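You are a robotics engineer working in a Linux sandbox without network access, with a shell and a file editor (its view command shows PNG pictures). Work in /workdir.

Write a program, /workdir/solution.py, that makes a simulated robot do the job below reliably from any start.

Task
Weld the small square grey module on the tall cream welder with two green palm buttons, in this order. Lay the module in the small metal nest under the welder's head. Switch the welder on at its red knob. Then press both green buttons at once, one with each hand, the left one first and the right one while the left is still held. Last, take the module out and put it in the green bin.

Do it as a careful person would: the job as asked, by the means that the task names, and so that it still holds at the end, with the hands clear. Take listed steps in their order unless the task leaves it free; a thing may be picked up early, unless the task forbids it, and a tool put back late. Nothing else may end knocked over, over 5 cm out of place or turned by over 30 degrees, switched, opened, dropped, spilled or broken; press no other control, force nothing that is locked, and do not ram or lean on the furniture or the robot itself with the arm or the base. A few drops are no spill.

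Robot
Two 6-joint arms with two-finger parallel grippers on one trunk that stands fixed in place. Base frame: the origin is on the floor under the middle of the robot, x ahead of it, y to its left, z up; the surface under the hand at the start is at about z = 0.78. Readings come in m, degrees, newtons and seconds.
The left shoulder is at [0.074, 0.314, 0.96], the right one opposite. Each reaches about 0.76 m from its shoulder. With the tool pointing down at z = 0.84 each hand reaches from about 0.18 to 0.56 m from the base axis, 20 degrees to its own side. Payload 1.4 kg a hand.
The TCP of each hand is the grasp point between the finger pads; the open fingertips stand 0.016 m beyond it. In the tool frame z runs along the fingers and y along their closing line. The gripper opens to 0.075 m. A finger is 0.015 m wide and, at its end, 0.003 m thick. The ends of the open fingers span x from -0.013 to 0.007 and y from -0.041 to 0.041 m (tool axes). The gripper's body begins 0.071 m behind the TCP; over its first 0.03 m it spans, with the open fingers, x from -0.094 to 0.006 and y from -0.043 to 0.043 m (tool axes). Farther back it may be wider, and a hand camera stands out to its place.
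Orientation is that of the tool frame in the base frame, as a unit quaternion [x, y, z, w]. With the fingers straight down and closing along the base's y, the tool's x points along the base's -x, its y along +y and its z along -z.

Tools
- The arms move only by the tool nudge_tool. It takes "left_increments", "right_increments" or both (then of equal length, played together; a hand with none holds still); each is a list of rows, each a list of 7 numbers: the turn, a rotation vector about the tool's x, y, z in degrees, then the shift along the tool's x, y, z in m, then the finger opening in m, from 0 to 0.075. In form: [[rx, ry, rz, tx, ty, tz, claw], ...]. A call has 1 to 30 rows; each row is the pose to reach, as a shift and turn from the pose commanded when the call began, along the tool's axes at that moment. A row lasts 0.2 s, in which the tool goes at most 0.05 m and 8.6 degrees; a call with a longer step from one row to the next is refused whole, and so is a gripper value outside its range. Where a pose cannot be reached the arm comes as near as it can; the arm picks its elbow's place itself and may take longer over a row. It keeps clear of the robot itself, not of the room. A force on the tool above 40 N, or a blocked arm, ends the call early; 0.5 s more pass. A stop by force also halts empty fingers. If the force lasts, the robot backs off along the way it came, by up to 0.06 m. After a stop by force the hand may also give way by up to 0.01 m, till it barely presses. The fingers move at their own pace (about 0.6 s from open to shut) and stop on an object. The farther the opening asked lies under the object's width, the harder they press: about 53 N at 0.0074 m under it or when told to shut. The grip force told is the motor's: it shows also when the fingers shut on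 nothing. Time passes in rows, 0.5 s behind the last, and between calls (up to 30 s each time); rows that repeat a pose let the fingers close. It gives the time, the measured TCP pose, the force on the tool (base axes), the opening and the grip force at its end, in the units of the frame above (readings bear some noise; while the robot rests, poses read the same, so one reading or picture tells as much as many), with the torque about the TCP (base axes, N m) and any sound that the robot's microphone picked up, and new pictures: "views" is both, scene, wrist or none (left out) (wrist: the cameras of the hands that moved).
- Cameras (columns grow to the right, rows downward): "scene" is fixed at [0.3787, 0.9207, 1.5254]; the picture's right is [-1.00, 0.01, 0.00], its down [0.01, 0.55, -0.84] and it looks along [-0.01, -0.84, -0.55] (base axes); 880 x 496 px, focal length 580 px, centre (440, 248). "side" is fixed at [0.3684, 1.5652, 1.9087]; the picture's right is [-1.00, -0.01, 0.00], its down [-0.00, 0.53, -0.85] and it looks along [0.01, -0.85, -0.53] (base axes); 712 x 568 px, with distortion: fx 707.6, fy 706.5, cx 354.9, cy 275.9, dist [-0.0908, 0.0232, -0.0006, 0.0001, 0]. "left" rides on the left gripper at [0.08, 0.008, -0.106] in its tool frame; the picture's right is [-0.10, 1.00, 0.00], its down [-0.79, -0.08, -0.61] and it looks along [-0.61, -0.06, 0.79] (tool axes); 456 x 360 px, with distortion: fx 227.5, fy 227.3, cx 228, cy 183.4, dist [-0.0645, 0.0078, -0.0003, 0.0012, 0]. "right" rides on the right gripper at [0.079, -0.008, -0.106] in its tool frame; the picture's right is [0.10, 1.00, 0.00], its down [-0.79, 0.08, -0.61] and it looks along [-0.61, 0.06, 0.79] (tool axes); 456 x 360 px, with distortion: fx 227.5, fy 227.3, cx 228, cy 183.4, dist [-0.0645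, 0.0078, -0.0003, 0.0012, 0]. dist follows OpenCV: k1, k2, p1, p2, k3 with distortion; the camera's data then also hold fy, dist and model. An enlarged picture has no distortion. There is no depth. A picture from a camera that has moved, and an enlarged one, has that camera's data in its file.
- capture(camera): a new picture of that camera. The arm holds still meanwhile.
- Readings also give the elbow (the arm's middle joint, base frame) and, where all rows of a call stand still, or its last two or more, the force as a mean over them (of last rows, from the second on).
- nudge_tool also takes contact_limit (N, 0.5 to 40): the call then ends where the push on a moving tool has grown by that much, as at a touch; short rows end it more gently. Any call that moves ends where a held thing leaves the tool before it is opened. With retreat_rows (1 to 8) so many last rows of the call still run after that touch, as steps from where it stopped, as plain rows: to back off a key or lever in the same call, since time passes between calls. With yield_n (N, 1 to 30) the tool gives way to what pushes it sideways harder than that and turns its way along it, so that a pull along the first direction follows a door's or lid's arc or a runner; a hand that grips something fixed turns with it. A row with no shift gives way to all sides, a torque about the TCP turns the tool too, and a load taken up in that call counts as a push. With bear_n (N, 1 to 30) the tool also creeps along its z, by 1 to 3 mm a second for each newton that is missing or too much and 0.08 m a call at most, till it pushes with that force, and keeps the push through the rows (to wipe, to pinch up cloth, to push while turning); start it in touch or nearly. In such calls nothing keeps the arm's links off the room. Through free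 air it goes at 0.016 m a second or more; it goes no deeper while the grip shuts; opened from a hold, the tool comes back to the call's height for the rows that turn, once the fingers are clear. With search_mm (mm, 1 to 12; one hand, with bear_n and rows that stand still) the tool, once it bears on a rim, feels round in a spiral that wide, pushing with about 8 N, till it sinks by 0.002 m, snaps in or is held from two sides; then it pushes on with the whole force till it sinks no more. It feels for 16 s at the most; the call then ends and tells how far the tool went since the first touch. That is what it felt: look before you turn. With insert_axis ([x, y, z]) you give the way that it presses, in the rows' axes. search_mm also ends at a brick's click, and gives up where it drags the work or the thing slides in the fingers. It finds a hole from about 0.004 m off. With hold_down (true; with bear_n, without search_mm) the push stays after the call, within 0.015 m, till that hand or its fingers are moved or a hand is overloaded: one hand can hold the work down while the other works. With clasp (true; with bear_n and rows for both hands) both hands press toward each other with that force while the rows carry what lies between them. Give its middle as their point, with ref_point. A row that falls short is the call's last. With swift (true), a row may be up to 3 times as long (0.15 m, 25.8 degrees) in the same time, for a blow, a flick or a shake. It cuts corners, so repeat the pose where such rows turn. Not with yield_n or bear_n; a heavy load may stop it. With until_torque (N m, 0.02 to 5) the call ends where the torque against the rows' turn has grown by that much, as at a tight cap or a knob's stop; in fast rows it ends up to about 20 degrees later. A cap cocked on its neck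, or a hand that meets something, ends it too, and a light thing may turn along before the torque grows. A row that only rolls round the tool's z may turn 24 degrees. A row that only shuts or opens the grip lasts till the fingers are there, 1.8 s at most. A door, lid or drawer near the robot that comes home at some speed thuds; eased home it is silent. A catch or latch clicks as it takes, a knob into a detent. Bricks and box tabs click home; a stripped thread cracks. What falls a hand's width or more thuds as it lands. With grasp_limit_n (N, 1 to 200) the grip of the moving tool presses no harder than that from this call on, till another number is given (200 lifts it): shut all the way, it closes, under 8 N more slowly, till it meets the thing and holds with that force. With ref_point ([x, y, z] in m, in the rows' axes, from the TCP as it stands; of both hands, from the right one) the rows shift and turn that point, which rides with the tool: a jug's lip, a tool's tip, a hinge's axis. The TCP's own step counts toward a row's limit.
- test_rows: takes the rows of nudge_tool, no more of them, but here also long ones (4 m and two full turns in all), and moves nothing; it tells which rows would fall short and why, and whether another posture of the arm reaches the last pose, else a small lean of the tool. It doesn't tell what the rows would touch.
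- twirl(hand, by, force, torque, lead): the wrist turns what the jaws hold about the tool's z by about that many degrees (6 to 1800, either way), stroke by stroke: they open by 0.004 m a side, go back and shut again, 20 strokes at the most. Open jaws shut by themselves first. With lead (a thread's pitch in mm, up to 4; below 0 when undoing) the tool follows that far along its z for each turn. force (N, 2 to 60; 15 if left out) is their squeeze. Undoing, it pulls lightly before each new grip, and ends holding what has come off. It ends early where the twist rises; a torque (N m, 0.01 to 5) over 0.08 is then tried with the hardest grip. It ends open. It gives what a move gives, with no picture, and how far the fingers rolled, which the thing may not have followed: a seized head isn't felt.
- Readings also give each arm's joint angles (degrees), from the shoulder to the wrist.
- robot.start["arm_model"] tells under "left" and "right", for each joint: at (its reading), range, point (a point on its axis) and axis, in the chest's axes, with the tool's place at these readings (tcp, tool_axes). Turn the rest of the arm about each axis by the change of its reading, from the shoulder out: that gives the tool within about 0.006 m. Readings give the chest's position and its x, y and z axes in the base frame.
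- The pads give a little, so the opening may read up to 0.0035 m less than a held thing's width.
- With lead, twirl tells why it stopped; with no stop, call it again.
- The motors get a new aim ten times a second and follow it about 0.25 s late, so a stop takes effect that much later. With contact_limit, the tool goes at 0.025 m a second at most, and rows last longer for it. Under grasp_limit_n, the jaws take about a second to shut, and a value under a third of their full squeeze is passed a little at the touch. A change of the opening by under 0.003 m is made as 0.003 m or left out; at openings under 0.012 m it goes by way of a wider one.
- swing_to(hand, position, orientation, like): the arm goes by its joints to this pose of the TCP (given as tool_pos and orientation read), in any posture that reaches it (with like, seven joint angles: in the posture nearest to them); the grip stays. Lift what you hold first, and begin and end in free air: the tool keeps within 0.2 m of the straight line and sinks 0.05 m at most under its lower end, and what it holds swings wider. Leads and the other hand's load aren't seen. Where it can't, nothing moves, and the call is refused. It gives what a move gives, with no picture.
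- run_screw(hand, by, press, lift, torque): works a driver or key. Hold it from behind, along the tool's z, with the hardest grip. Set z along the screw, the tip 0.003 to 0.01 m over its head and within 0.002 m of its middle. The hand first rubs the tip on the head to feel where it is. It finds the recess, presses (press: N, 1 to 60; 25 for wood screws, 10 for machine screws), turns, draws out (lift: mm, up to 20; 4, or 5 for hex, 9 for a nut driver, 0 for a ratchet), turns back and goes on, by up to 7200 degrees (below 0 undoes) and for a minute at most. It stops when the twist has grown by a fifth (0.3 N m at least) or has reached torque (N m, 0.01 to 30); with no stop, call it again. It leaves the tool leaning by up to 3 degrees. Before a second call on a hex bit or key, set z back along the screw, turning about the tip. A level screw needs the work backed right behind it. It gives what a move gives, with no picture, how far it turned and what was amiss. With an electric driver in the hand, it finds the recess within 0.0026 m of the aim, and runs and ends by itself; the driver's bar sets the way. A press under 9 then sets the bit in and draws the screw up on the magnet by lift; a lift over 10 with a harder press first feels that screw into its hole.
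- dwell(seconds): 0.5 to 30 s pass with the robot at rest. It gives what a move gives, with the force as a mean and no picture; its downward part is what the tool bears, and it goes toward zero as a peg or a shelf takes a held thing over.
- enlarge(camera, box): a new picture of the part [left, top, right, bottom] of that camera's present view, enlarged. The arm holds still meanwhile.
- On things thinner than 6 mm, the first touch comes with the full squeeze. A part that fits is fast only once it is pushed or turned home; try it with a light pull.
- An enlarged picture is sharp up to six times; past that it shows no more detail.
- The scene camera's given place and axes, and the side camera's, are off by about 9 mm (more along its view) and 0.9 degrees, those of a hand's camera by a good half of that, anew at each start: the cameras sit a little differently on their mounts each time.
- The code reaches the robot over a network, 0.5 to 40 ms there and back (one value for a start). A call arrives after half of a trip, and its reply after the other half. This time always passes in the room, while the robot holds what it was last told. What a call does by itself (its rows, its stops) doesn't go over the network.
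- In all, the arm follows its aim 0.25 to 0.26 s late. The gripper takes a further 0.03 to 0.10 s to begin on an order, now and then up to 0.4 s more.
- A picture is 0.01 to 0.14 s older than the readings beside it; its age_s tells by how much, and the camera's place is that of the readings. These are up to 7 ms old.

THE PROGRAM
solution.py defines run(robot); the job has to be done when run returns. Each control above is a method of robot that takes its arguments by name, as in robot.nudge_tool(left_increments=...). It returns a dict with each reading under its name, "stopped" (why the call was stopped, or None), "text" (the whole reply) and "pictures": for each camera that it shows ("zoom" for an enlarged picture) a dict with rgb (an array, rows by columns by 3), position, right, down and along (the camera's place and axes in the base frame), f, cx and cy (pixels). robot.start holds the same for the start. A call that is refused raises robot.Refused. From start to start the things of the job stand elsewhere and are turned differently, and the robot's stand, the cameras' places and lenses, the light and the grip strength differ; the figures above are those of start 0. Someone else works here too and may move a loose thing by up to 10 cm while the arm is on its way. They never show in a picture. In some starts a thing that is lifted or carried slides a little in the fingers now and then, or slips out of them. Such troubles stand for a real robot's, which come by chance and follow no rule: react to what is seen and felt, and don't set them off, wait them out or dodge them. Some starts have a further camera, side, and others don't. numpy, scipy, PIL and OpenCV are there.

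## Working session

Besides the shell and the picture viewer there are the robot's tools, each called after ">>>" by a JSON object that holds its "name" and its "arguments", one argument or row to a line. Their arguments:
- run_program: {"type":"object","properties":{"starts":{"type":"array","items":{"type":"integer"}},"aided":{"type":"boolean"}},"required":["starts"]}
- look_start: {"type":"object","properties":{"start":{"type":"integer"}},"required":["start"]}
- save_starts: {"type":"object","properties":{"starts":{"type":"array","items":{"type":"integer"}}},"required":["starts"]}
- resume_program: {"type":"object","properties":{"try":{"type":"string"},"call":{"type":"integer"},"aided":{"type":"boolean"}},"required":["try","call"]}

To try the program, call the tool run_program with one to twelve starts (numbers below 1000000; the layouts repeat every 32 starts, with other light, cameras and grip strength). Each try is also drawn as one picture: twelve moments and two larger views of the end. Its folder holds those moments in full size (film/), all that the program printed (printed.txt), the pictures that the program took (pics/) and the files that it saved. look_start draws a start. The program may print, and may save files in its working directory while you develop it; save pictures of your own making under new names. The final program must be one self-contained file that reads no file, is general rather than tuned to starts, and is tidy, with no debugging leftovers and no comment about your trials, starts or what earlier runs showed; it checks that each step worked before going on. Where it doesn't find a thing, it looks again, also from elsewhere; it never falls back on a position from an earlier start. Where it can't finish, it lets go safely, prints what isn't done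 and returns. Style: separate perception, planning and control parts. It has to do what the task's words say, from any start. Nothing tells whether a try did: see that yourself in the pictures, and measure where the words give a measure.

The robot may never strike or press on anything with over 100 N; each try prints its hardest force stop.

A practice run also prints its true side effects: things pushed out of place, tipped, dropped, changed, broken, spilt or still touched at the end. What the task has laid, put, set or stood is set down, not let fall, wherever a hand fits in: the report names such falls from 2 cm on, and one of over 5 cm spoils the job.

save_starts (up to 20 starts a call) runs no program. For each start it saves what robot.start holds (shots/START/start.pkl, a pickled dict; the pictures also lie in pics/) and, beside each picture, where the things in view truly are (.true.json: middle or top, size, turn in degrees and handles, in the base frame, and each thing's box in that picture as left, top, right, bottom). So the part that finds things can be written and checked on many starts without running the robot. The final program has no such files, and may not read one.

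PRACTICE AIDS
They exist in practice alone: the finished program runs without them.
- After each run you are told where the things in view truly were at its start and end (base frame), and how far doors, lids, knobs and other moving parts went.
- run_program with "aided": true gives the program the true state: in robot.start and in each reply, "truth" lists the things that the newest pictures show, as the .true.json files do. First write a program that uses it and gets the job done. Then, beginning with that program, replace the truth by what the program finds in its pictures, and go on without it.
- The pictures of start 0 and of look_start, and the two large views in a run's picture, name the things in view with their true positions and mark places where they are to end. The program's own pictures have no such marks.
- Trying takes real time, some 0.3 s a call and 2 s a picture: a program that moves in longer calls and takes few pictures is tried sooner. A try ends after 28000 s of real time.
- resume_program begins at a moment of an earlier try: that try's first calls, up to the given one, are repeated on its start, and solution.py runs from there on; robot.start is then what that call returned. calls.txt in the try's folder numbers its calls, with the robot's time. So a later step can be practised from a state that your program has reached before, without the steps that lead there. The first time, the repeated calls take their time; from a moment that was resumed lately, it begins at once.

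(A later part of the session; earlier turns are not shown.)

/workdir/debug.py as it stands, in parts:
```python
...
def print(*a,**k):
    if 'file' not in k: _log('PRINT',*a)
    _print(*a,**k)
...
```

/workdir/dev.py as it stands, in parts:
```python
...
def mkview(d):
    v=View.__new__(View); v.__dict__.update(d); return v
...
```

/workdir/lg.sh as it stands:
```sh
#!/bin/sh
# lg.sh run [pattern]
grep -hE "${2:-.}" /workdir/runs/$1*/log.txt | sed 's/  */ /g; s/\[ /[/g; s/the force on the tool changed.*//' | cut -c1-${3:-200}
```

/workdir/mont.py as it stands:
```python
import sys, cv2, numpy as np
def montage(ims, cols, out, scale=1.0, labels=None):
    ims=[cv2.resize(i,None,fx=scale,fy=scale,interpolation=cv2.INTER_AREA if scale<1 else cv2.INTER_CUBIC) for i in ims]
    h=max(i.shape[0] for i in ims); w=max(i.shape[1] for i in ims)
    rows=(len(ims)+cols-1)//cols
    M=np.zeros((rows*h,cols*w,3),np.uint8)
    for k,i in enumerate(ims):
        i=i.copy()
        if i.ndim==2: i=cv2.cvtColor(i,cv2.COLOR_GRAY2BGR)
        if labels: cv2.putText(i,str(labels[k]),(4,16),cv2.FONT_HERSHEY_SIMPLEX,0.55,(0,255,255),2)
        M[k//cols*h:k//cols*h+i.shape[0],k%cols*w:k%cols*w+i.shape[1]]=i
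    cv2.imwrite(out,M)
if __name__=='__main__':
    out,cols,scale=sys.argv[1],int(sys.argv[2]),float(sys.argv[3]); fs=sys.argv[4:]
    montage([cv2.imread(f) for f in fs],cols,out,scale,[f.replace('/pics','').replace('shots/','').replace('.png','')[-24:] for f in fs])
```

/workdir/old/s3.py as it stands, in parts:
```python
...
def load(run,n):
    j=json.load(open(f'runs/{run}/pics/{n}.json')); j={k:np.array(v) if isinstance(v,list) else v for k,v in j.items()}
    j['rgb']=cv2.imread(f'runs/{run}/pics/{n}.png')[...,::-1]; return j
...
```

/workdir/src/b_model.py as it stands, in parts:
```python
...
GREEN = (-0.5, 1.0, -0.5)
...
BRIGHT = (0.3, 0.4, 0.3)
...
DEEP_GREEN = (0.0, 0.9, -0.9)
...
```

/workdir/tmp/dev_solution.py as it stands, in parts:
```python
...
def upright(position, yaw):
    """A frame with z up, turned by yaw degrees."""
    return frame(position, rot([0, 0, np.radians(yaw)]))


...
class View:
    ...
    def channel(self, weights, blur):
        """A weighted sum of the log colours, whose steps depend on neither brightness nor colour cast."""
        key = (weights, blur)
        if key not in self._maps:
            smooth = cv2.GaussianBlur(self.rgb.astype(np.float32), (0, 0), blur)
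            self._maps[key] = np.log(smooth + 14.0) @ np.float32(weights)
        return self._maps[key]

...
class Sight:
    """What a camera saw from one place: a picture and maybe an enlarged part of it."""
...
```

>>> {"name": "run_program", "arguments": {
  "starts": [8,23,14,29],
  "aided": true
}}

```text
start 8: the program ran to its end; ended at 566 s after 390 calls; force stops 0; side effects: none; picture: runs/025_start8/film.png
truly, at the start (base frame, m): switch module middle [0.607, 0.337, 0.79], turned -166.0 degrees; ultrasonic welder nest top [0.64, 0.1, 0.825], turned -90.0 degrees; ultrasonic welder power switch middle [0.589, 0.1, 1.07], turned to -0.0 degrees (shut 0.0, open 90.0); ultrasonic welder left palm button middle [0.59, 0.215, 0.822], slid to -0.0 (shut 0.0, open 0.004); ultrasonic welder right palm button middle [0.59, -0.015, 0.822], slid to -0.0 (shut 0.0, open 0.004); parts bin middle [0.75, -0.2, 0.81], turned 0.0 degrees; cross screwdriver middle [0.6, -0.63, 0.795], turned 15.0 degrees; insulating tape middle [0.71, 0.46, 0.789], turned 0.0 degrees
truly, at the end (base frame, m): switch module middle [0.735, -0.201, 0.794], turned -180.0 degrees; ultrasonic welder nest top [0.64, 0.1, 0.825], turned -90.0 degrees; ultrasonic welder power switch middle [0.589, 0.1, 1.07], turned to 90.0 degrees (shut 0.0, open 90.0); ultrasonic welder left palm button middle [0.59, 0.215, 0.822], slid to -0.0 (shut 0.0, open 0.004); ultrasonic welder right palm button middle [0.59, -0.015, 0.822], slid to -0.0 (shut 0.0, open 0.004); parts bin middle [0.75, -0.2, 0.81], turned 0.0 degrees; cross screwdriver middle [0.6, -0.63, 0.795], turned 15.0 degrees
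truly, parts that move: ultrasonic welder power switch turns from 0 (shut) to 90 (open) degrees: -0 at the start, -0 to 90 on the way, 90 at the end; ultrasonic welder left palm button slides from 0 (shut) to 4 (open) mm: -0 at the start, -0 to 4 on the way, -0 at the end; ultrasonic welder right palm button slides from 0 (shut) to 4 (open) mm: -0 at the start, -0 to 4 on the way, -0 at the end; ultrasonic welder tool slides from 0 (shut) to 12 (open) mm: -0 at the start, -0 to 6.8 on the way, -0 at the end; ultrasonic welder ram slides from 0 (shut) to 60 (open) mm: -0 at the start, -0 to 60 on the way, -0 at the end; screw station power switch turns from 0 (shut) to 90 (open) degrees: -0 at the start, -0 to -0 on the way, -0 at the end
  return _methods._mean(a, axis=axis, dtype=dtype,
  ret = ret.dtype.type(ret / rcount)
Done: lay the module in the nest.
Done: switch the welder on.
Done: press both green buttons.
Trying again: the module isn't where it was.
Trying again: something is in the way under the module.
Trying again: something is in the way under the module.
Trying again: something is in the way under the module.
Trying again: the right hand was held up on its way.
Trying again: something is in the way under the module.
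Done: put the module in the green bin.

start 23: the program ran to its end; ended at 166 s after 101 calls; force stops 0; side effects: none; picture: runs/025_start23/film.png
truly, at the start (base frame, m): switch module middle [0.486, 0.348, 0.79], turned 179.0 degrees; ultrasonic welder nest top [0.64, 0.25, 0.825], turned -90.0 degrees; ultrasonic welder power switch middle [0.589, 0.25, 1.07], turned to -0.0 degrees (shut 0.0, open 90.0); ultrasonic welder left palm button middle [0.59, 0.365, 0.822], slid to -0.0 (shut 0.0, open 0.004); ultrasonic welder right palm button middle [0.59, 0.135, 0.822], slid to -0.0 (shut 0.0, open 0.004); parts bin middle [0.556, -0.278, 0.81], turned 28.0 degrees; insulating tape middle [0.54, 0.439, 0.789], turned 0.0 degrees; ultrasonic welder tool middle [0.64, 0.25, 0.91], slid to -0.0 (shut 0.0, open 0.012); ultrasonic welder ram middle [0.64, 0.25, 1.008], slid to -0.0 (shut 0.0, open 0.06); cross screwdriver middle [0.6, -0.48, 0.795], turned 15.0 degrees; screw station power switch middle [0.597, -0.535, 0.825], turned to -0.0 degrees (shut 0.0, open 90.0)
truly, at the end (base frame, m): switch module middle [0.486, 0.348, 0.79], turned 179.0 degrees; ultrasonic welder nest top [0.64, 0.25, 0.825], turned -90.0 degrees; ultrasonic welder power switch middle [0.589, 0.25, 1.07], turned to -0.0 degrees (shut 0.0, open 90.0); ultrasonic welder left palm button middle [0.59, 0.365, 0.822], slid to -0.0 (shut 0.0, open 0.004); ultrasonic welder right palm button middle [0.59, 0.135, 0.822], slid to -0.0 (shut 0.0, open 0.004); parts bin middle [0.556, -0.278, 0.81], turned 28.0 degrees; insulating tape middle [0.54, 0.439, 0.789], turned 0.0 degrees; cross screwdriver middle [0.6, -0.48, 0.795], turned 15.0 degrees; ultrasonic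 welder ram middle [0.64, 0.25, 1.008], slid to -0.0 (shut 0.0, open 0.06); screw station power switch middle [0.597, -0.535, 0.825], turned to -0.0 degrees (shut 0.0, open 90.0); ultrasonic welder tool middle [0.64, 0.25, 0.91], slid to -0.0 (shut 0.0, open 0.012)
truly, parts that move: ultrasonic welder power switch turns from 0 (shut) to 90 (open) degrees: -0 at the start, -0 to -0 on the way, -0 at the end; ultrasonic welder left palm button slides from 0 (shut) to 4 (open) mm: -0 at the start, -0 to -0 on the way, -0 at the end; ultrasonic welder right palm button slides from 0 (shut) to 4 (open) mm: -0 at the start, -0 to -0 on the way, -0 at the end; ultrasonic welder tool slides from 0 (shut) to 12 (open) mm: -0 at the start, -0 to -0 on the way, -0 at the end; ultrasonic welder ram slides from 0 (shut) to 60 (open) mm: -0 at the start, -0 to -0 on the way, -0 at the end; screw station power switch turns from 0 (shut) to 90 (open) degrees: -0 at the start, -0 to -0 on the way, -0 at the end
Stopped: the bin couldn't be found. Not done: lay the module in the nest; switch the welder on; press both green buttons; put the module in the green bin.

start 14: the program ran to its end; ended at 409 s after 278 calls; force stops 0; side effects: none; picture: runs/025_start14/film.png
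truly, at the start (base frame, m): switch module middle [0.588, 0.388, 0.79], turned 94.0 degrees; ultrasonic welder nest top [0.64, 0.1, 0.825], turned -90.0 degrees; ultrasonic welder power switch middle [0.589, 0.1, 1.07], turned to -0.0 degrees (shut 0.0, open 90.0); ultrasonic welder left palm button middle [0.59, 0.215, 0.822], slid to -0.0 (shut 0.0, open 0.004); ultrasonic welder right palm button middle [0.59, -0.015, 0.822], slid to -0.0 (shut 0.0, open 0.004); parts bin middle [0.755, -0.2, 0.81], turned 0.0 degrees; cross screwdriver middle [0.6, -0.63, 0.795], turned 15.0 degrees; insulating tape middle [0.715, 0.46, 0.789], turned 0.0 degrees
truly, at the end (base frame, m): switch module middle [0.643, 0.093, 0.835], turned 90.0 degrees; ultrasonic welder nest top [0.64, 0.1, 0.825], turned -90.0 degrees; ultrasonic welder power switch middle [0.589, 0.1, 1.07], turned to 90.0 degrees (shut 0.0, open 90.0); ultrasonic welder left palm button middle [0.59, 0.215, 0.822], slid to -0.0 (shut 0.0, open 0.004); ultrasonic welder right palm button middle [0.59, -0.015, 0.822], slid to -0.0 (shut 0.0, open 0.004); parts bin middle [0.755, -0.2, 0.81], turned 0.0 degrees; cross screwdriver middle [0.6, -0.63, 0.795], turned 15.0 degrees
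truly, parts that move: ultrasonic welder power switch turns from 0 (shut) to 90 (open) degrees: -0 at the start, -0 to 90 on the way, 90 at the end; ultrasonic welder left palm button slides from 0 (shut) to 4 (open) mm: -0 at the start, -0 to -0 on the way, -0 at the end; ultrasonic welder right palm button slides from 0 (shut) to 4 (open) mm: -0 at the start, -0 to -0 on the way, -0 at the end; ultrasonic welder tool slides from 0 (shut) to 12 (open) mm: -0 at the start, -0 to -0 on the way, -0 at the end; ultrasonic welder ram slides from 0 (shut) to 60 (open) mm: -0 at the start, -0 to -0 on the way, -0 at the end
  return _methods._mean(a, axis=axis, dtype=dtype,
  ret = ret.dtype.type(ret / rcount)
Trying again: the fingers didn't shut on the module.
Trying again: the fingers didn't shut on the module.
Trying again: the fingers didn't shut on the module.
Trying again: the fingers didn't shut on the module.
Trying again: the fingers didn't shut on the module.
Trying again: the fingers didn't shut on the module.
Trying again: the fingers didn't shut on the module.
Trying again: the fingers didn't shut on the module.
Done: lay the module in the nest.
Done: switch the welder on.
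Stopped: the right hand was held up on its way. Not done: press both green buttons; put the module in the green bin.

start 29: the program ran to its end; ended at 285 s after 195 calls; force stops 0; side effects: none; picture: runs/025_start29/film.png
truly, at the start (base frame, m): switch module middle [0.638, 0.244, 0.79], turned -31.0 degrees; ultrasonic welder nest top [0.69, 0.05, 0.825], turned -90.0 degrees; ultrasonic welder power switch middle [0.639, 0.05, 1.07], turned to -0.0 degrees (shut 0.0, open 90.0); ultrasonic welder left palm button middle [0.64, 0.165, 0.822], slid to -0.0 (shut 0.0, open 0.004); ultrasonic welder right palm button middle [0.64, -0.065, 0.822], slid to -0.0 (shut 0.0, open 0.004); parts bin middle [0.655, -0.267, 0.81], turned -75.0 degrees; insulating tape middle [0.72, 0.41, 0.789], turned 0.0 degrees; ultrasonic welder tool middle [0.69, 0.05, 0.91], slid to -0.0 (shut 0.0, open 0.012); ultrasonic welder ram middle [0.69, 0.05, 1.008], slid to -0.0 (shut 0.0, open 0.06)
truly, at the end (base frame, m): switch module middle [0.637, -0.255, 0.794], turned 15.0 degrees; ultrasonic welder nest top [0.69, 0.05, 0.825], turned -90.0 degrees; ultrasonic welder power switch middle [0.639, 0.05, 1.07], turned to 90.0 degrees (shut 0.0, open 90.0); ultrasonic welder left palm button middle [0.64, 0.165, 0.822], slid to -0.0 (shut 0.0, open 0.004); ultrasonic welder right palm button middle [0.64, -0.065, 0.822], slid to -0.0 (shut 0.0, open 0.004); parts bin middle [0.655, -0.267, 0.81], turned -75.0 degrees
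truly, parts that move: ultrasonic welder power switch turns from 0 (shut) to 90 (open) degrees: -0 at the start, -0 to 90 on the way, 90 at the end; ultrasonic welder left palm button slides from 0 (shut) to 4 (open) mm: -0 at the start, -0 to 4 on the way, -0 at the end; ultrasonic welder right palm button slides from 0 (shut) to 4 (open) mm: -0 at the start, -0 to 4 on the way, -0 at the end; ultrasonic welder tool slides from 0 (shut) to 12 (open) mm: -0 at the start, -0 to 0.3 on the way, -0 at the end; ultrasonic welder ram slides from 0 (shut) to 60 (open) mm: -0 at the start, -0 to 3 on the way, -0 at the end
Done: lay the module in the nest.
Done: switch the welder on.
Done: press both green buttons.
Done: put the module in the green bin.
```

```bash
cd /workdir && echo == 8; ./lg.sh 025_start8 'feel|PLAN|PRINT|STOP|fit_bin|push|TEXT' 175 | sed 's/ palm button//g; s/rot \[[^]]*\]//' ; echo == 23; ./lg.sh 025_start23 'fit_bin' 140
```

```text
== 8
[28 34] f7 fit_bin sup 0.54 n 85 at [167.4 -330.4 -49.4] -0.2 tilt 0.1 err [57.4 -30.4 -4.4] -0.2 true [110. -300. -45.] 0.0 tilt 0
[32 42] f10 fit_bin sup 0.87 n 53 at [138. -298.8 -49.7] 0.1 tilt 0.3 err [28. 1.2 -4.7] 0.1 true [110. -300. -45.] 0.0 tilt 0
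[43 63] f14 fit_bin sup 0.64 n 108 at [104.3 -297.7 -44.3] 2.6 tilt 0.4 err [-5.7 2.3 0.7] 2.6 true [110. -300. -45.] 0.0 tilt 0
[43 63] f15 fit_bin sup 0.53 n 77 at [279.4 -302.1 -37.1] -1.3 tilt 0.8 err [169.4 -2.1 7.9] -1.3 true [110. -300. -45.] 0.0 tilt 0
[46 68] f17 fit_bin sup 0.40 n 168 at [118.5 -297.8 -48.6] 0.1 tilt 0.6 err [8.5 2.2 -3.6] 0.1 true [110. -300. -45.] 0.0 tilt 0
[49 72] f19 fit_bin sup 0.93 n 90 at [99.6 -295.6 -42.9] -0.1 tilt 0.9 err [-10.4 4.4 2.1] -0.1 true [110. -300. -45.] 0.0 tilt 0
[54 82] PLAN left tilt 25 yaw 14 -> [-133. 80. -45.] 0 cost 3.7 edge -0.21799999999999997 room 13.299999999999999 24.0
[61 90] feel left short 0.1 miss [-0.9 -1.5 0.1]  TRUE [-33. 237. -45.] yaw 14 tilt 0
[67 102] feel left short 5.8 miss [0.4 -1.8 5.8]  TRUE [-135. 82. -45.] yaw 0 tilt 1
[76 112] PLAN left tilt 67 yaw -0 -> [0. 0. 0.] 0 cost 2.2 edge -0.21799999999999997 room 25.0 9.2
[84 122] feel left short 0.7 miss [1.3 -0.6 0.7]  TRUE [-136. 83. -45.] yaw 0 tilt 0
[95 137] feel left short 8.5 miss [1.4 -2. 8.5]  TRUE [-2. 0. 0.] yaw 0 tilt 1
[104 150] PRINT Done: lay the module in the nest.
[114 167] feel right short 0.7 miss [-0.7 0.6 -0.8]  TRUE [-2. 0. 0.] yaw 0 tilt 0
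[116 173] TEXT heard: click
[123 186] PRINT Done: switch the welder on.
[141 214] push left [0.6 -0.6 0.7] [2.9, -0.1, 1.7] {'left': -0.0, 'right': -0.0, 'tool': -0.0, 'ram': -0.0}
[142 215] TEXT heard: click
[143 215] push left [0.6 -0.8 -5.8] [5.3, -0.6, 5.4] {'left': 0.004, 'right': -0.0, 'tool': -0.0, 'ram': -0.0}
[145 217] push left [0.5 -0.7 -6.3] [7.7, -0.1, 7.8] {'left': 0.004, 'right': -0.0, 'tool': -0.0, 'ram': -0.0}
[147 219] push right [0.1 0.4 7.6] [4.0, 2.6, 1.0] {'left': 0.004, 'right': -0.0, 'tool': -0.0, 'ram': -0.0}
[149 220] push right [0.9 2. 1.5] [4.5, 2.0, 1.8] {'left': 0.004, 'right': -0.0, 'tool': -0.0, 'ram': -0.0}
[150 222] TEXT heard: click, thud
[151 222] push right [3.4 2.5 -4.5] [4.3, 1.4, 3.3] {'left': 0.004, 'right': 0.0036, 'tool': 0.0068, 'ram': 0.06}
[153 223] push right [5.6 4.9 -5.4] [8.8, 4.8, 4.6] {'left': 0.004, 'right': 0.004, 'tool': -0.0, 'ram': -0.0}
[160 235] PRINT Done: press both green buttons.
[165 245] PLAN left tilt 67 yaw -0 -> [-133. -160. -45.] 0 cost 6.2 edge -0.21799999999999997 room 10.8 24.0
[173 259] feel left short 1.3 miss [0.2 1.4 1.5]  TRUE [-2. 0. 0.] yaw 0 tilt 0
[182 276] feel left short 6.5 miss [2.1 -1.2 6.3]  TRUE [-128. -157. -45.] yaw 0 tilt 2
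[191 286] PLAN right tilt 44 yaw 1 -> [54.6 -295.5 -41. ] -0 cost 3.8 edge -0.21799999999999997 room 30.700000000000003 3.0
[196 299] PRINT Trying again: the module isn't where it was.
[214 316] PLAN right tilt 44 yaw 2 -> [54.6 -295.5 -41. ] -0 cost 3.8 edge -0.21799999999999997 room 39.0 3.0
[221 326] feel right short -0.0 miss [1.5 0.7 -0. ]  TRUE [-149. -215. -45.] yaw 2 tilt 0
[226 335] f51 fit_bin sup 0.62 n 143 at [106.9 -298.3 -42.9] -0.3 tilt 0.2 err [-3.1 1.7 2.1] -0.3 true [110. -300. -45.] 0.0 tilt 0
[228 338] STOPPED stopped in row 4 (right hand): 
[229 339] STOPPED stopped in row 1 (right hand): 
[230 339] feel right short 63.8 miss [-1.2 -2.5 63.8]  TRUE [57. -298. 14.] yaw 0 tilt 1
[230 339] PRINT Trying again: something is in the way under the module.
[235 347] feel right short 5.7 miss [1.1 0.1 5.6]  TRUE [-135. -241. -45.] yaw 0 tilt 0
[243 355] PLAN right tilt 44 yaw 0 -> [61.9 -298. -41. ] -0 cost 3.8 edge -0.21799999999999997 room 39.0 3.0
[250 366] feel right short -0.0 miss [-1. 1.4 0. ]  TRUE [-135. -241. -45.] yaw 0 tilt 0
[255 374] f56 fit_bin sup 0.77 n 139 at [113.1 -302.9 -46.5] -0.0 tilt 0.1 err [3.1 -2.9 -1.5] -0.0 true [110. -300. -45.] 0.0 tilt 0
[257 377] STOPPED stopped in row 4 (right hand): 
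[258 378] STOPPED stopped in row 2 (right hand): 
[259 378] feel right short 64.2 miss [-1.3 0.3 64.2]  TRUE [63. -300. 12.] yaw 0 tilt 2
[259 378] PRINT Trying again: something is in the way under the module.
[264 387] feel right short 8.0 miss [2.9 0.5 7.7]  TRUE [-134. -240. -45.] yaw 0 tilt 0
[273 396] PLAN right tilt 52 yaw 0 -> [95.1 -302.9 -41. ] -0 cost 3.9 edge -0.21799999999999997 room 35.2 3.0
[280 407] feel right short -0.6 miss [-1.5 0.2 -0.6]  TRUE [-134. -240. -45.] yaw 0 tilt 0
[285 415] f61 fit_bin sup 1.00 n 67 at [113. -304.1 -46. ] 0.0 tilt 0.2 err [3. -4.1 -1. ] 0.0 true [110. -300. -45.] 0.0 tilt 0
[288 419] STOPPED stopped in row 4 (right hand): 
[289 420] STOPPED stopped in row 2 (right hand): 
[290 420] feel right short 65.6 miss [0. -1.5 65.6]  TRUE [92. -303. 16.] yaw 0 tilt 1
[290 420] PRINT Trying again: something is in the way under the module.
[295 428] feel right short 6.4 miss [2.4 1.3 6.3]  TRUE [-133. -239. -45.] yaw 0 tilt 1
[303 437] PLAN right tilt 52 yaw 1 -> [95. -304.1 -41. ] 0 cost 3.9 edge -0.21799999999999997 room 35.2 3.0
[310 447] feel right short 0.8 miss [1.5 -1.2 0.8]  TRUE [-133. -239. -45.] yaw 0 tilt 0
[315 456] f66 fit_bin sup 1.00 n 67 at [112.6 -303.8 -45.7] -0.1 tilt 0.3 err [2.6 -3.8 -0.7] -0.1 true [110. -300. -45.] 0.0 tilt 0
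[319 460] PRINT Trying again: the right hand was held up on its way.
[324 469] feel right short 16.6 miss [8.5 1.6 16.3]  TRUE [-127. -237. -45.] yaw 0 tilt 1
[332 478] PLAN right tilt 52 yaw 0 -> [94.6 -303.8 -41. ] -0 cost 3.9 edge -0.21799999999999997 room 35.2 3.0
[340 490] feel right short 2.4 miss [1.4 -0.1 2.4]  TRUE [-127. -237. -45.] yaw 0 tilt 0
[345 498] f71 fit_bin sup 1.00 n 59 at [112.5 -303.9 -46. ] -0.1 tilt 0.2 err [2.5 -3.9 -1. ] -0.1 true [110. -300. -45.] 0.0 tilt 0
[348 502] STOPPED stopped in row 5 (right hand): 
[349 503] STOPPED stopped in row 3 (right hand): 
[350 503] feel right short 70.3 miss [-0.4 1. 70.3]  TRUE [91. -303. 20.] yaw 0 tilt 1
[350 503] PRINT Trying again: something is in the way under the module.
[356 512] feel right short 5.8 miss [1.6 0.2 5.8]  TRUE [-134. -240. -45.] yaw 0 tilt 1
[364 521] PLAN right tilt 52 yaw 0 -> [94.5 -303.9 -41. ] -0 cost 3.9 edge -0.21799999999999997 room 35.2 3.0
[372 534] feel right short 3.7 miss [0.6 0.7 3.7]  TRUE [-134. -240. -45.] yaw 0 tilt 0
[377 542] f76 fit_bin sup 1.00 n 75 at [112.8 -303.9 -46.1] -0.0 tilt 0.3 err [2.8 -3.9 -1.1] -0.0 true [110. -300. -45.] 0.0 tilt 0
[379 545] STOPPED stopped in row 5 (right hand): 
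[381 551] feel right short 10.6 miss [4. 0.6 10.5]  TRUE [95. -301. -41.] yaw 0 tilt 1
[389 562] PRINT Done: put the module in the green bin.
== 23
[38 52] f11 fit_bin sup 0.54 n 94 at [-49.1 -538.6 -46.1] 28.0 tilt 0.2 err [34.9 -10.6 -1.1] 0.0 true [-84. -528. -45.] 28.0 tilt 0
[41 56] f13 fit_bin sup 0.97 n 66 at [-81.4 -532. -48.8] 28.2 tilt 0.5 err [2.6 -4. -3.8] 0.2 true [-84. -528. -45.] 28.0 tilt 0
[48 70] f16 fit_bin sup 0.78 n 79 at [-68.4 -565.6 -52.2] 30.5 tilt 0.6 err [15.6 -37.6 -7.2] 2.5 true [-84. -528. -45.] 28.0 tilt 0
[52 78] f18 fit_bin sup 0.25 n 164 at [-34.2 -502.7 -47.2] 27.9 tilt 0.1 err [49.8 25.3 -2.2] -0.1 true [-84. -528. -45.] 28.0 tilt 0
[56 85] f20 fit_bin sup 0.52 n 48 at [-112.7 -550.9 -41.9] 17.4 tilt 0.5 err [-28.7 -22.9 3.1] -10.6 true [-84. -528. -45.] 28.0 tilt 0
[60 92] f22 fit_bin sup 0.53 n 185 at [-73.9 -524.6 -49.7] 27.7 tilt 0.3 err [10.1 3.4 -4.7] -0.3 true [-84. -528. -45.] 28.0 tilt 0
[68 108] f25 fit_bin sup 0.30 n 105 at [24.7 -461. -42.1] 4.6 tilt 0.3 err [108.7 67. 2.9] -23.4 true [-84. -528. -45.] 28.0 tilt 0
[71 112] f27 fit_bin sup 0.97 n 79 at [-79.6 -528.7 -49. ] 27.9 tilt 0.5 err [4.4 -0.7 -4. ] -0.1 true [-84. -528. -45.] 28.0 tilt 0
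[88 145] f33 fit_bin sup 0.84 n 103 at [-80.2 -526.2 -47.7] 28.0 tilt 0.3 err [3.8 1.8 -2.7] -0.0 true [-84. -528. -45.] 28.0 tilt 0
[91 150] f35 fit_bin sup 0.52 n 157 at [-52.9 -515.5 -48. ] 27.5 tilt 0.4 err [31.1 12.5 -3. ] -0.5 true [-84. -528. -45.] 28.0 tilt 0
```

```bash
cd /workdir && echo == 14; ./lg.sh 025_start14 'feel|PLAN|PRINT|STOP|fit_bin|opening left 0.0 ' 165 | sed 's/rot \[[^]]*\]//' | head -24;  ./lg.sh 025_start14 . | tail -14
```

```text
== 14
[28 33] f7 fit_bin sup 0.45 n 89 at [215.9 -302.2 -48. ] -0.4 tilt 0.1 err [100.9 -2.2 -3. ] -0.4 true [115. -300. -45.] 0.0 tilt 0
[36 50] f11 fit_bin sup 0.19 n 72 at [23.9 -303.4 -47.3] 5.2 tilt 0.2 err [-91.1 -3.4 -2.3] 5.2 true [115. -300. -45.] 0.0 tilt 0
[40 58] f13 fit_bin sup 0.68 n 147 at [120.8 -297.8 -48.9] 0.4 tilt 0.1 err [5.8 2.2 -3.9] 0.4 true [115. -300. -45.] 0.0 tilt 0
[45 66] PLAN left tilt 25 yaw 4 -> [-133. 120. -45.] 0 cost 3.3 edge -0.21799999999999997 room 45.0 24.0
[52 74] feel left short 1.4 miss [-0.6 -0.7 1.4]  TRUE [-52. 288. -45.] yaw 4 tilt 0
[53 76] opening left 0.0 -> 0.0511
[58 86] feel left short 6.4 miss [0.3 -1.4 6.3]  TRUE [-134. 118. -45.] yaw 1 tilt 1
[67 95] PLAN left tilt 67 yaw 0 -> [0. 0. 0.] 0 cost 2.2 edge -0.21799999999999997 room 25.0 9.2
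[75 104] feel left short 0.1 miss [0.2 -1.5 0.1]  TRUE [-134. 117. -45.] yaw 1 tilt 0
[76 106] opening left 0.0 -> 0.0511
[86 120] feel left short 10.6 miss [5.3 -2.3 10.2]  TRUE [2. -5. 0.] yaw 0 tilt 2
[93 126] feel left short 10.8 miss [4.2 -2.1 10.3]  TRUE [1. -5. 0.] yaw 0 tilt 2
[97 131] feel left short 10.6 miss [3.1 -0. 10.4]  TRUE [0. -4. 0.] yaw 0 tilt 2
[106 144] PLAN left tilt 67 yaw 0 -> [0. 0. 0.] 0 cost 3.2 edge -0.21799999999999997 room 11.5 11.5
[114 155] feel left short 0.9 miss [-0.5 -0.9 1. ]  TRUE [0. -4. 0.] yaw 0 tilt 0
[115 161] opening left 0.0 -> 0.0585
[115 161] PRINT Trying again: the fingers didn't shut on the module.
[122 168] PLAN left tilt 67 yaw 1 -> [0. 0. 0.] 0 cost 3.3 edge -0.21799999999999997 room 10.7 11.5
[130 179] feel left short 0.8 miss [-2. -1.2 0.9]  TRUE [1. -7. 0.] yaw 0 tilt 0
[131 185] opening left 0.0 -> 0.0585
[131 185] PRINT Trying again: the fingers didn't shut on the module.
[138 191] PLAN left tilt 67 yaw 1 -> [0. 0. 0.] 0 cost 3.3 edge -0.21799999999999997 room 10.9 11.5
[147 203] feel left short -1.7 miss [-0.6 2. -1.7]  TRUE [1. -7. 0.] yaw 1 tilt 0
[148 209] opening left 0.0 -> 0.0596
[261 379] reach<poise left read+ [10. -1.7 -46.7] miss [-0.9 -0.1 0.3]
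[262 384] go<poise right read+ [263.9 361.7 -90.9] miss [-1.2 0.9 1.4]
[265 385] f51 fit_welder sup 0.75 n 257 [1.9 -0.1 1.5 -0.7 -0.3 0.3]
[266 388] opening right 0.0 -> 0.0
[267 390] reach<poise right read+ [19.1 7.5 -37.1] miss [2.3 0.4 2.3]
[268 391] reach<poise right read+ [-6.1 -3. -9.1] miss [-3.8 -2.6 -6.8]
[269 393] reach<poise right read+ [8. 4.6 11. ] miss [4.2 2. 4.2]
[270 394] reach<poise right read+ [-6.9 -2.9 -11.4] miss [-2.7 -0.9 -7.2]
[270 394] PRINT Stopped: the right hand was held up on its way. Not done: press both green buttons; put the module in the green bin.
[272 397] opening left 0.075 -> 0.0751
[274 401] go<rest left read+ [-283.6 199.5 122.7] miss [-2.3 -0.4 -4. ]
[276 404] opening right 0.075 -> 0.0747
[278 409] go<rest right read+ [-276. -367.9 134.1] miss [-0.3 0.3 1.4]
[278 409] END cpu 24.417160181
```

```bash
cd /workdir && python3 mont.py tmp/m.png 4 0.8 runs/025_start23/f013*.jpg runs/025_start23/f016*.jpg runs/025_start23/f018*.jpg runs/025_start23/f022*.jpg runs/025_start23/f033*.jpg runs/025_start23/f035*.jpg runs/025_start8/f010*.jpg runs/025_start8/f014*.jpg runs/025_start8/f017*.jpg runs/025_start8/f051*.jpg runs/025_start8/f061*.jpg runs/025_start14/f013*.jpg
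```

```text
(no output)
```

View /workdir/tmp/m.png

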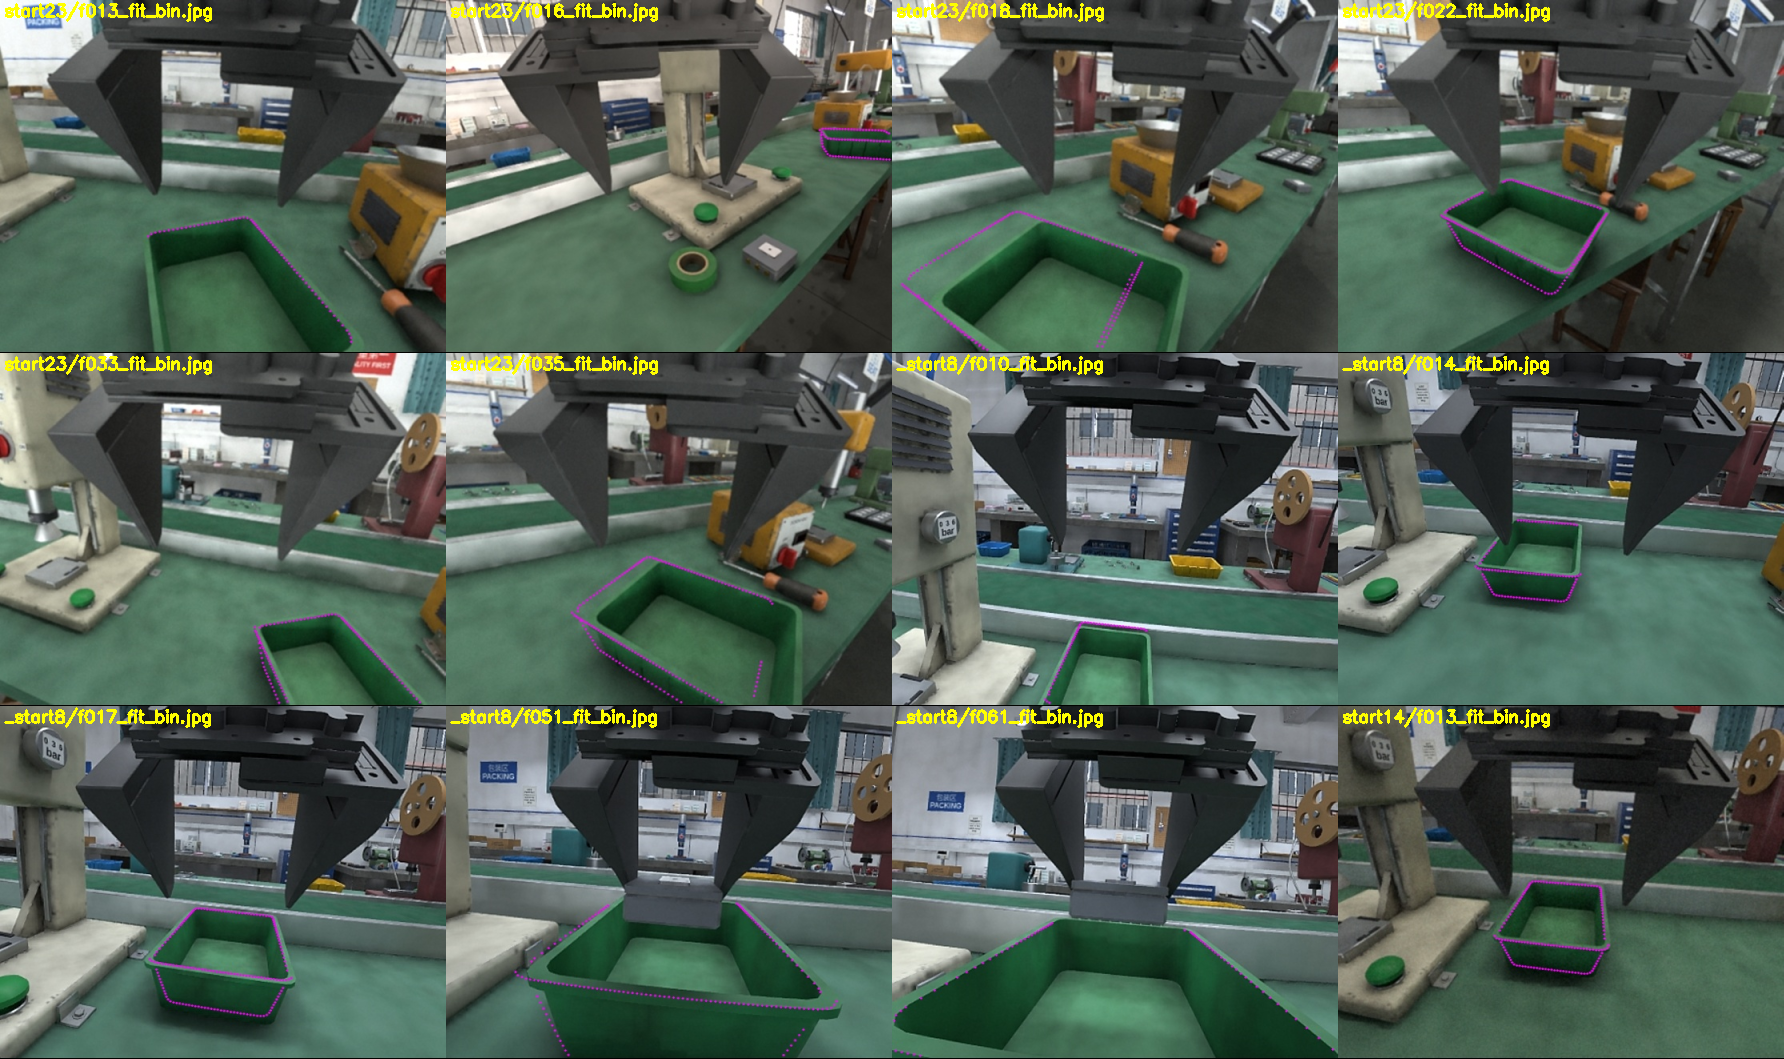

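```bash
cd /workdir && cat > t10.py <<'E'
from dev import *
def bins():
    for p in sorted(glob.glob('runs/0[12]*/fits.pkl')):
        if p<'runs/017': continue
        for f in pickle.load(open(p,'rb')):
            if f['name']=='fit_bin' and 'parts bin' in f['truth']:
                T=f['truth']['parts bin']; N=np.array(f['truth']['ultrasonic welder nest']['top'])
                f['true']=f['scene']['welder']@upright(np.r_[T['centre'][:2],.78]-N,T['yaw']); f['run']=p.split('/')[1]
                f['sight']=Sight([mkview(d) for d in f['views']],f['camera'],f['blockers']); yield f
if __name__=='__main__':
    B=list(bins()); print(len(B)); ims=[]
    for f in B:
        if (f['run'],f['n']) in {('025_start23',22),('025_start23',35),('025_start8',17),('025_start14',13),('025_start8',51),('021_start3',9)}:
            v=f['sight'].views[0]; row=[v.rgb[...,::-1]]
            for c,g in ((DEEP_GREEN,250),(GREEN,250),(BRIGHT,120)):
                ch=v.channel(c,0.8); row.append(cv2.cvtColor(np.clip(110+g*(ch-np.median(ch[:120])),0,255).astype(np.uint8),cv2.COLOR_GRAY2BGR))
            ims.append(np.hstack([r[:220][::-1,::-1] for r in row]))
    cv2.imwrite('tmp/a.png',np.vstack(ims))
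E
python3 t10.py
```

```text
57
```

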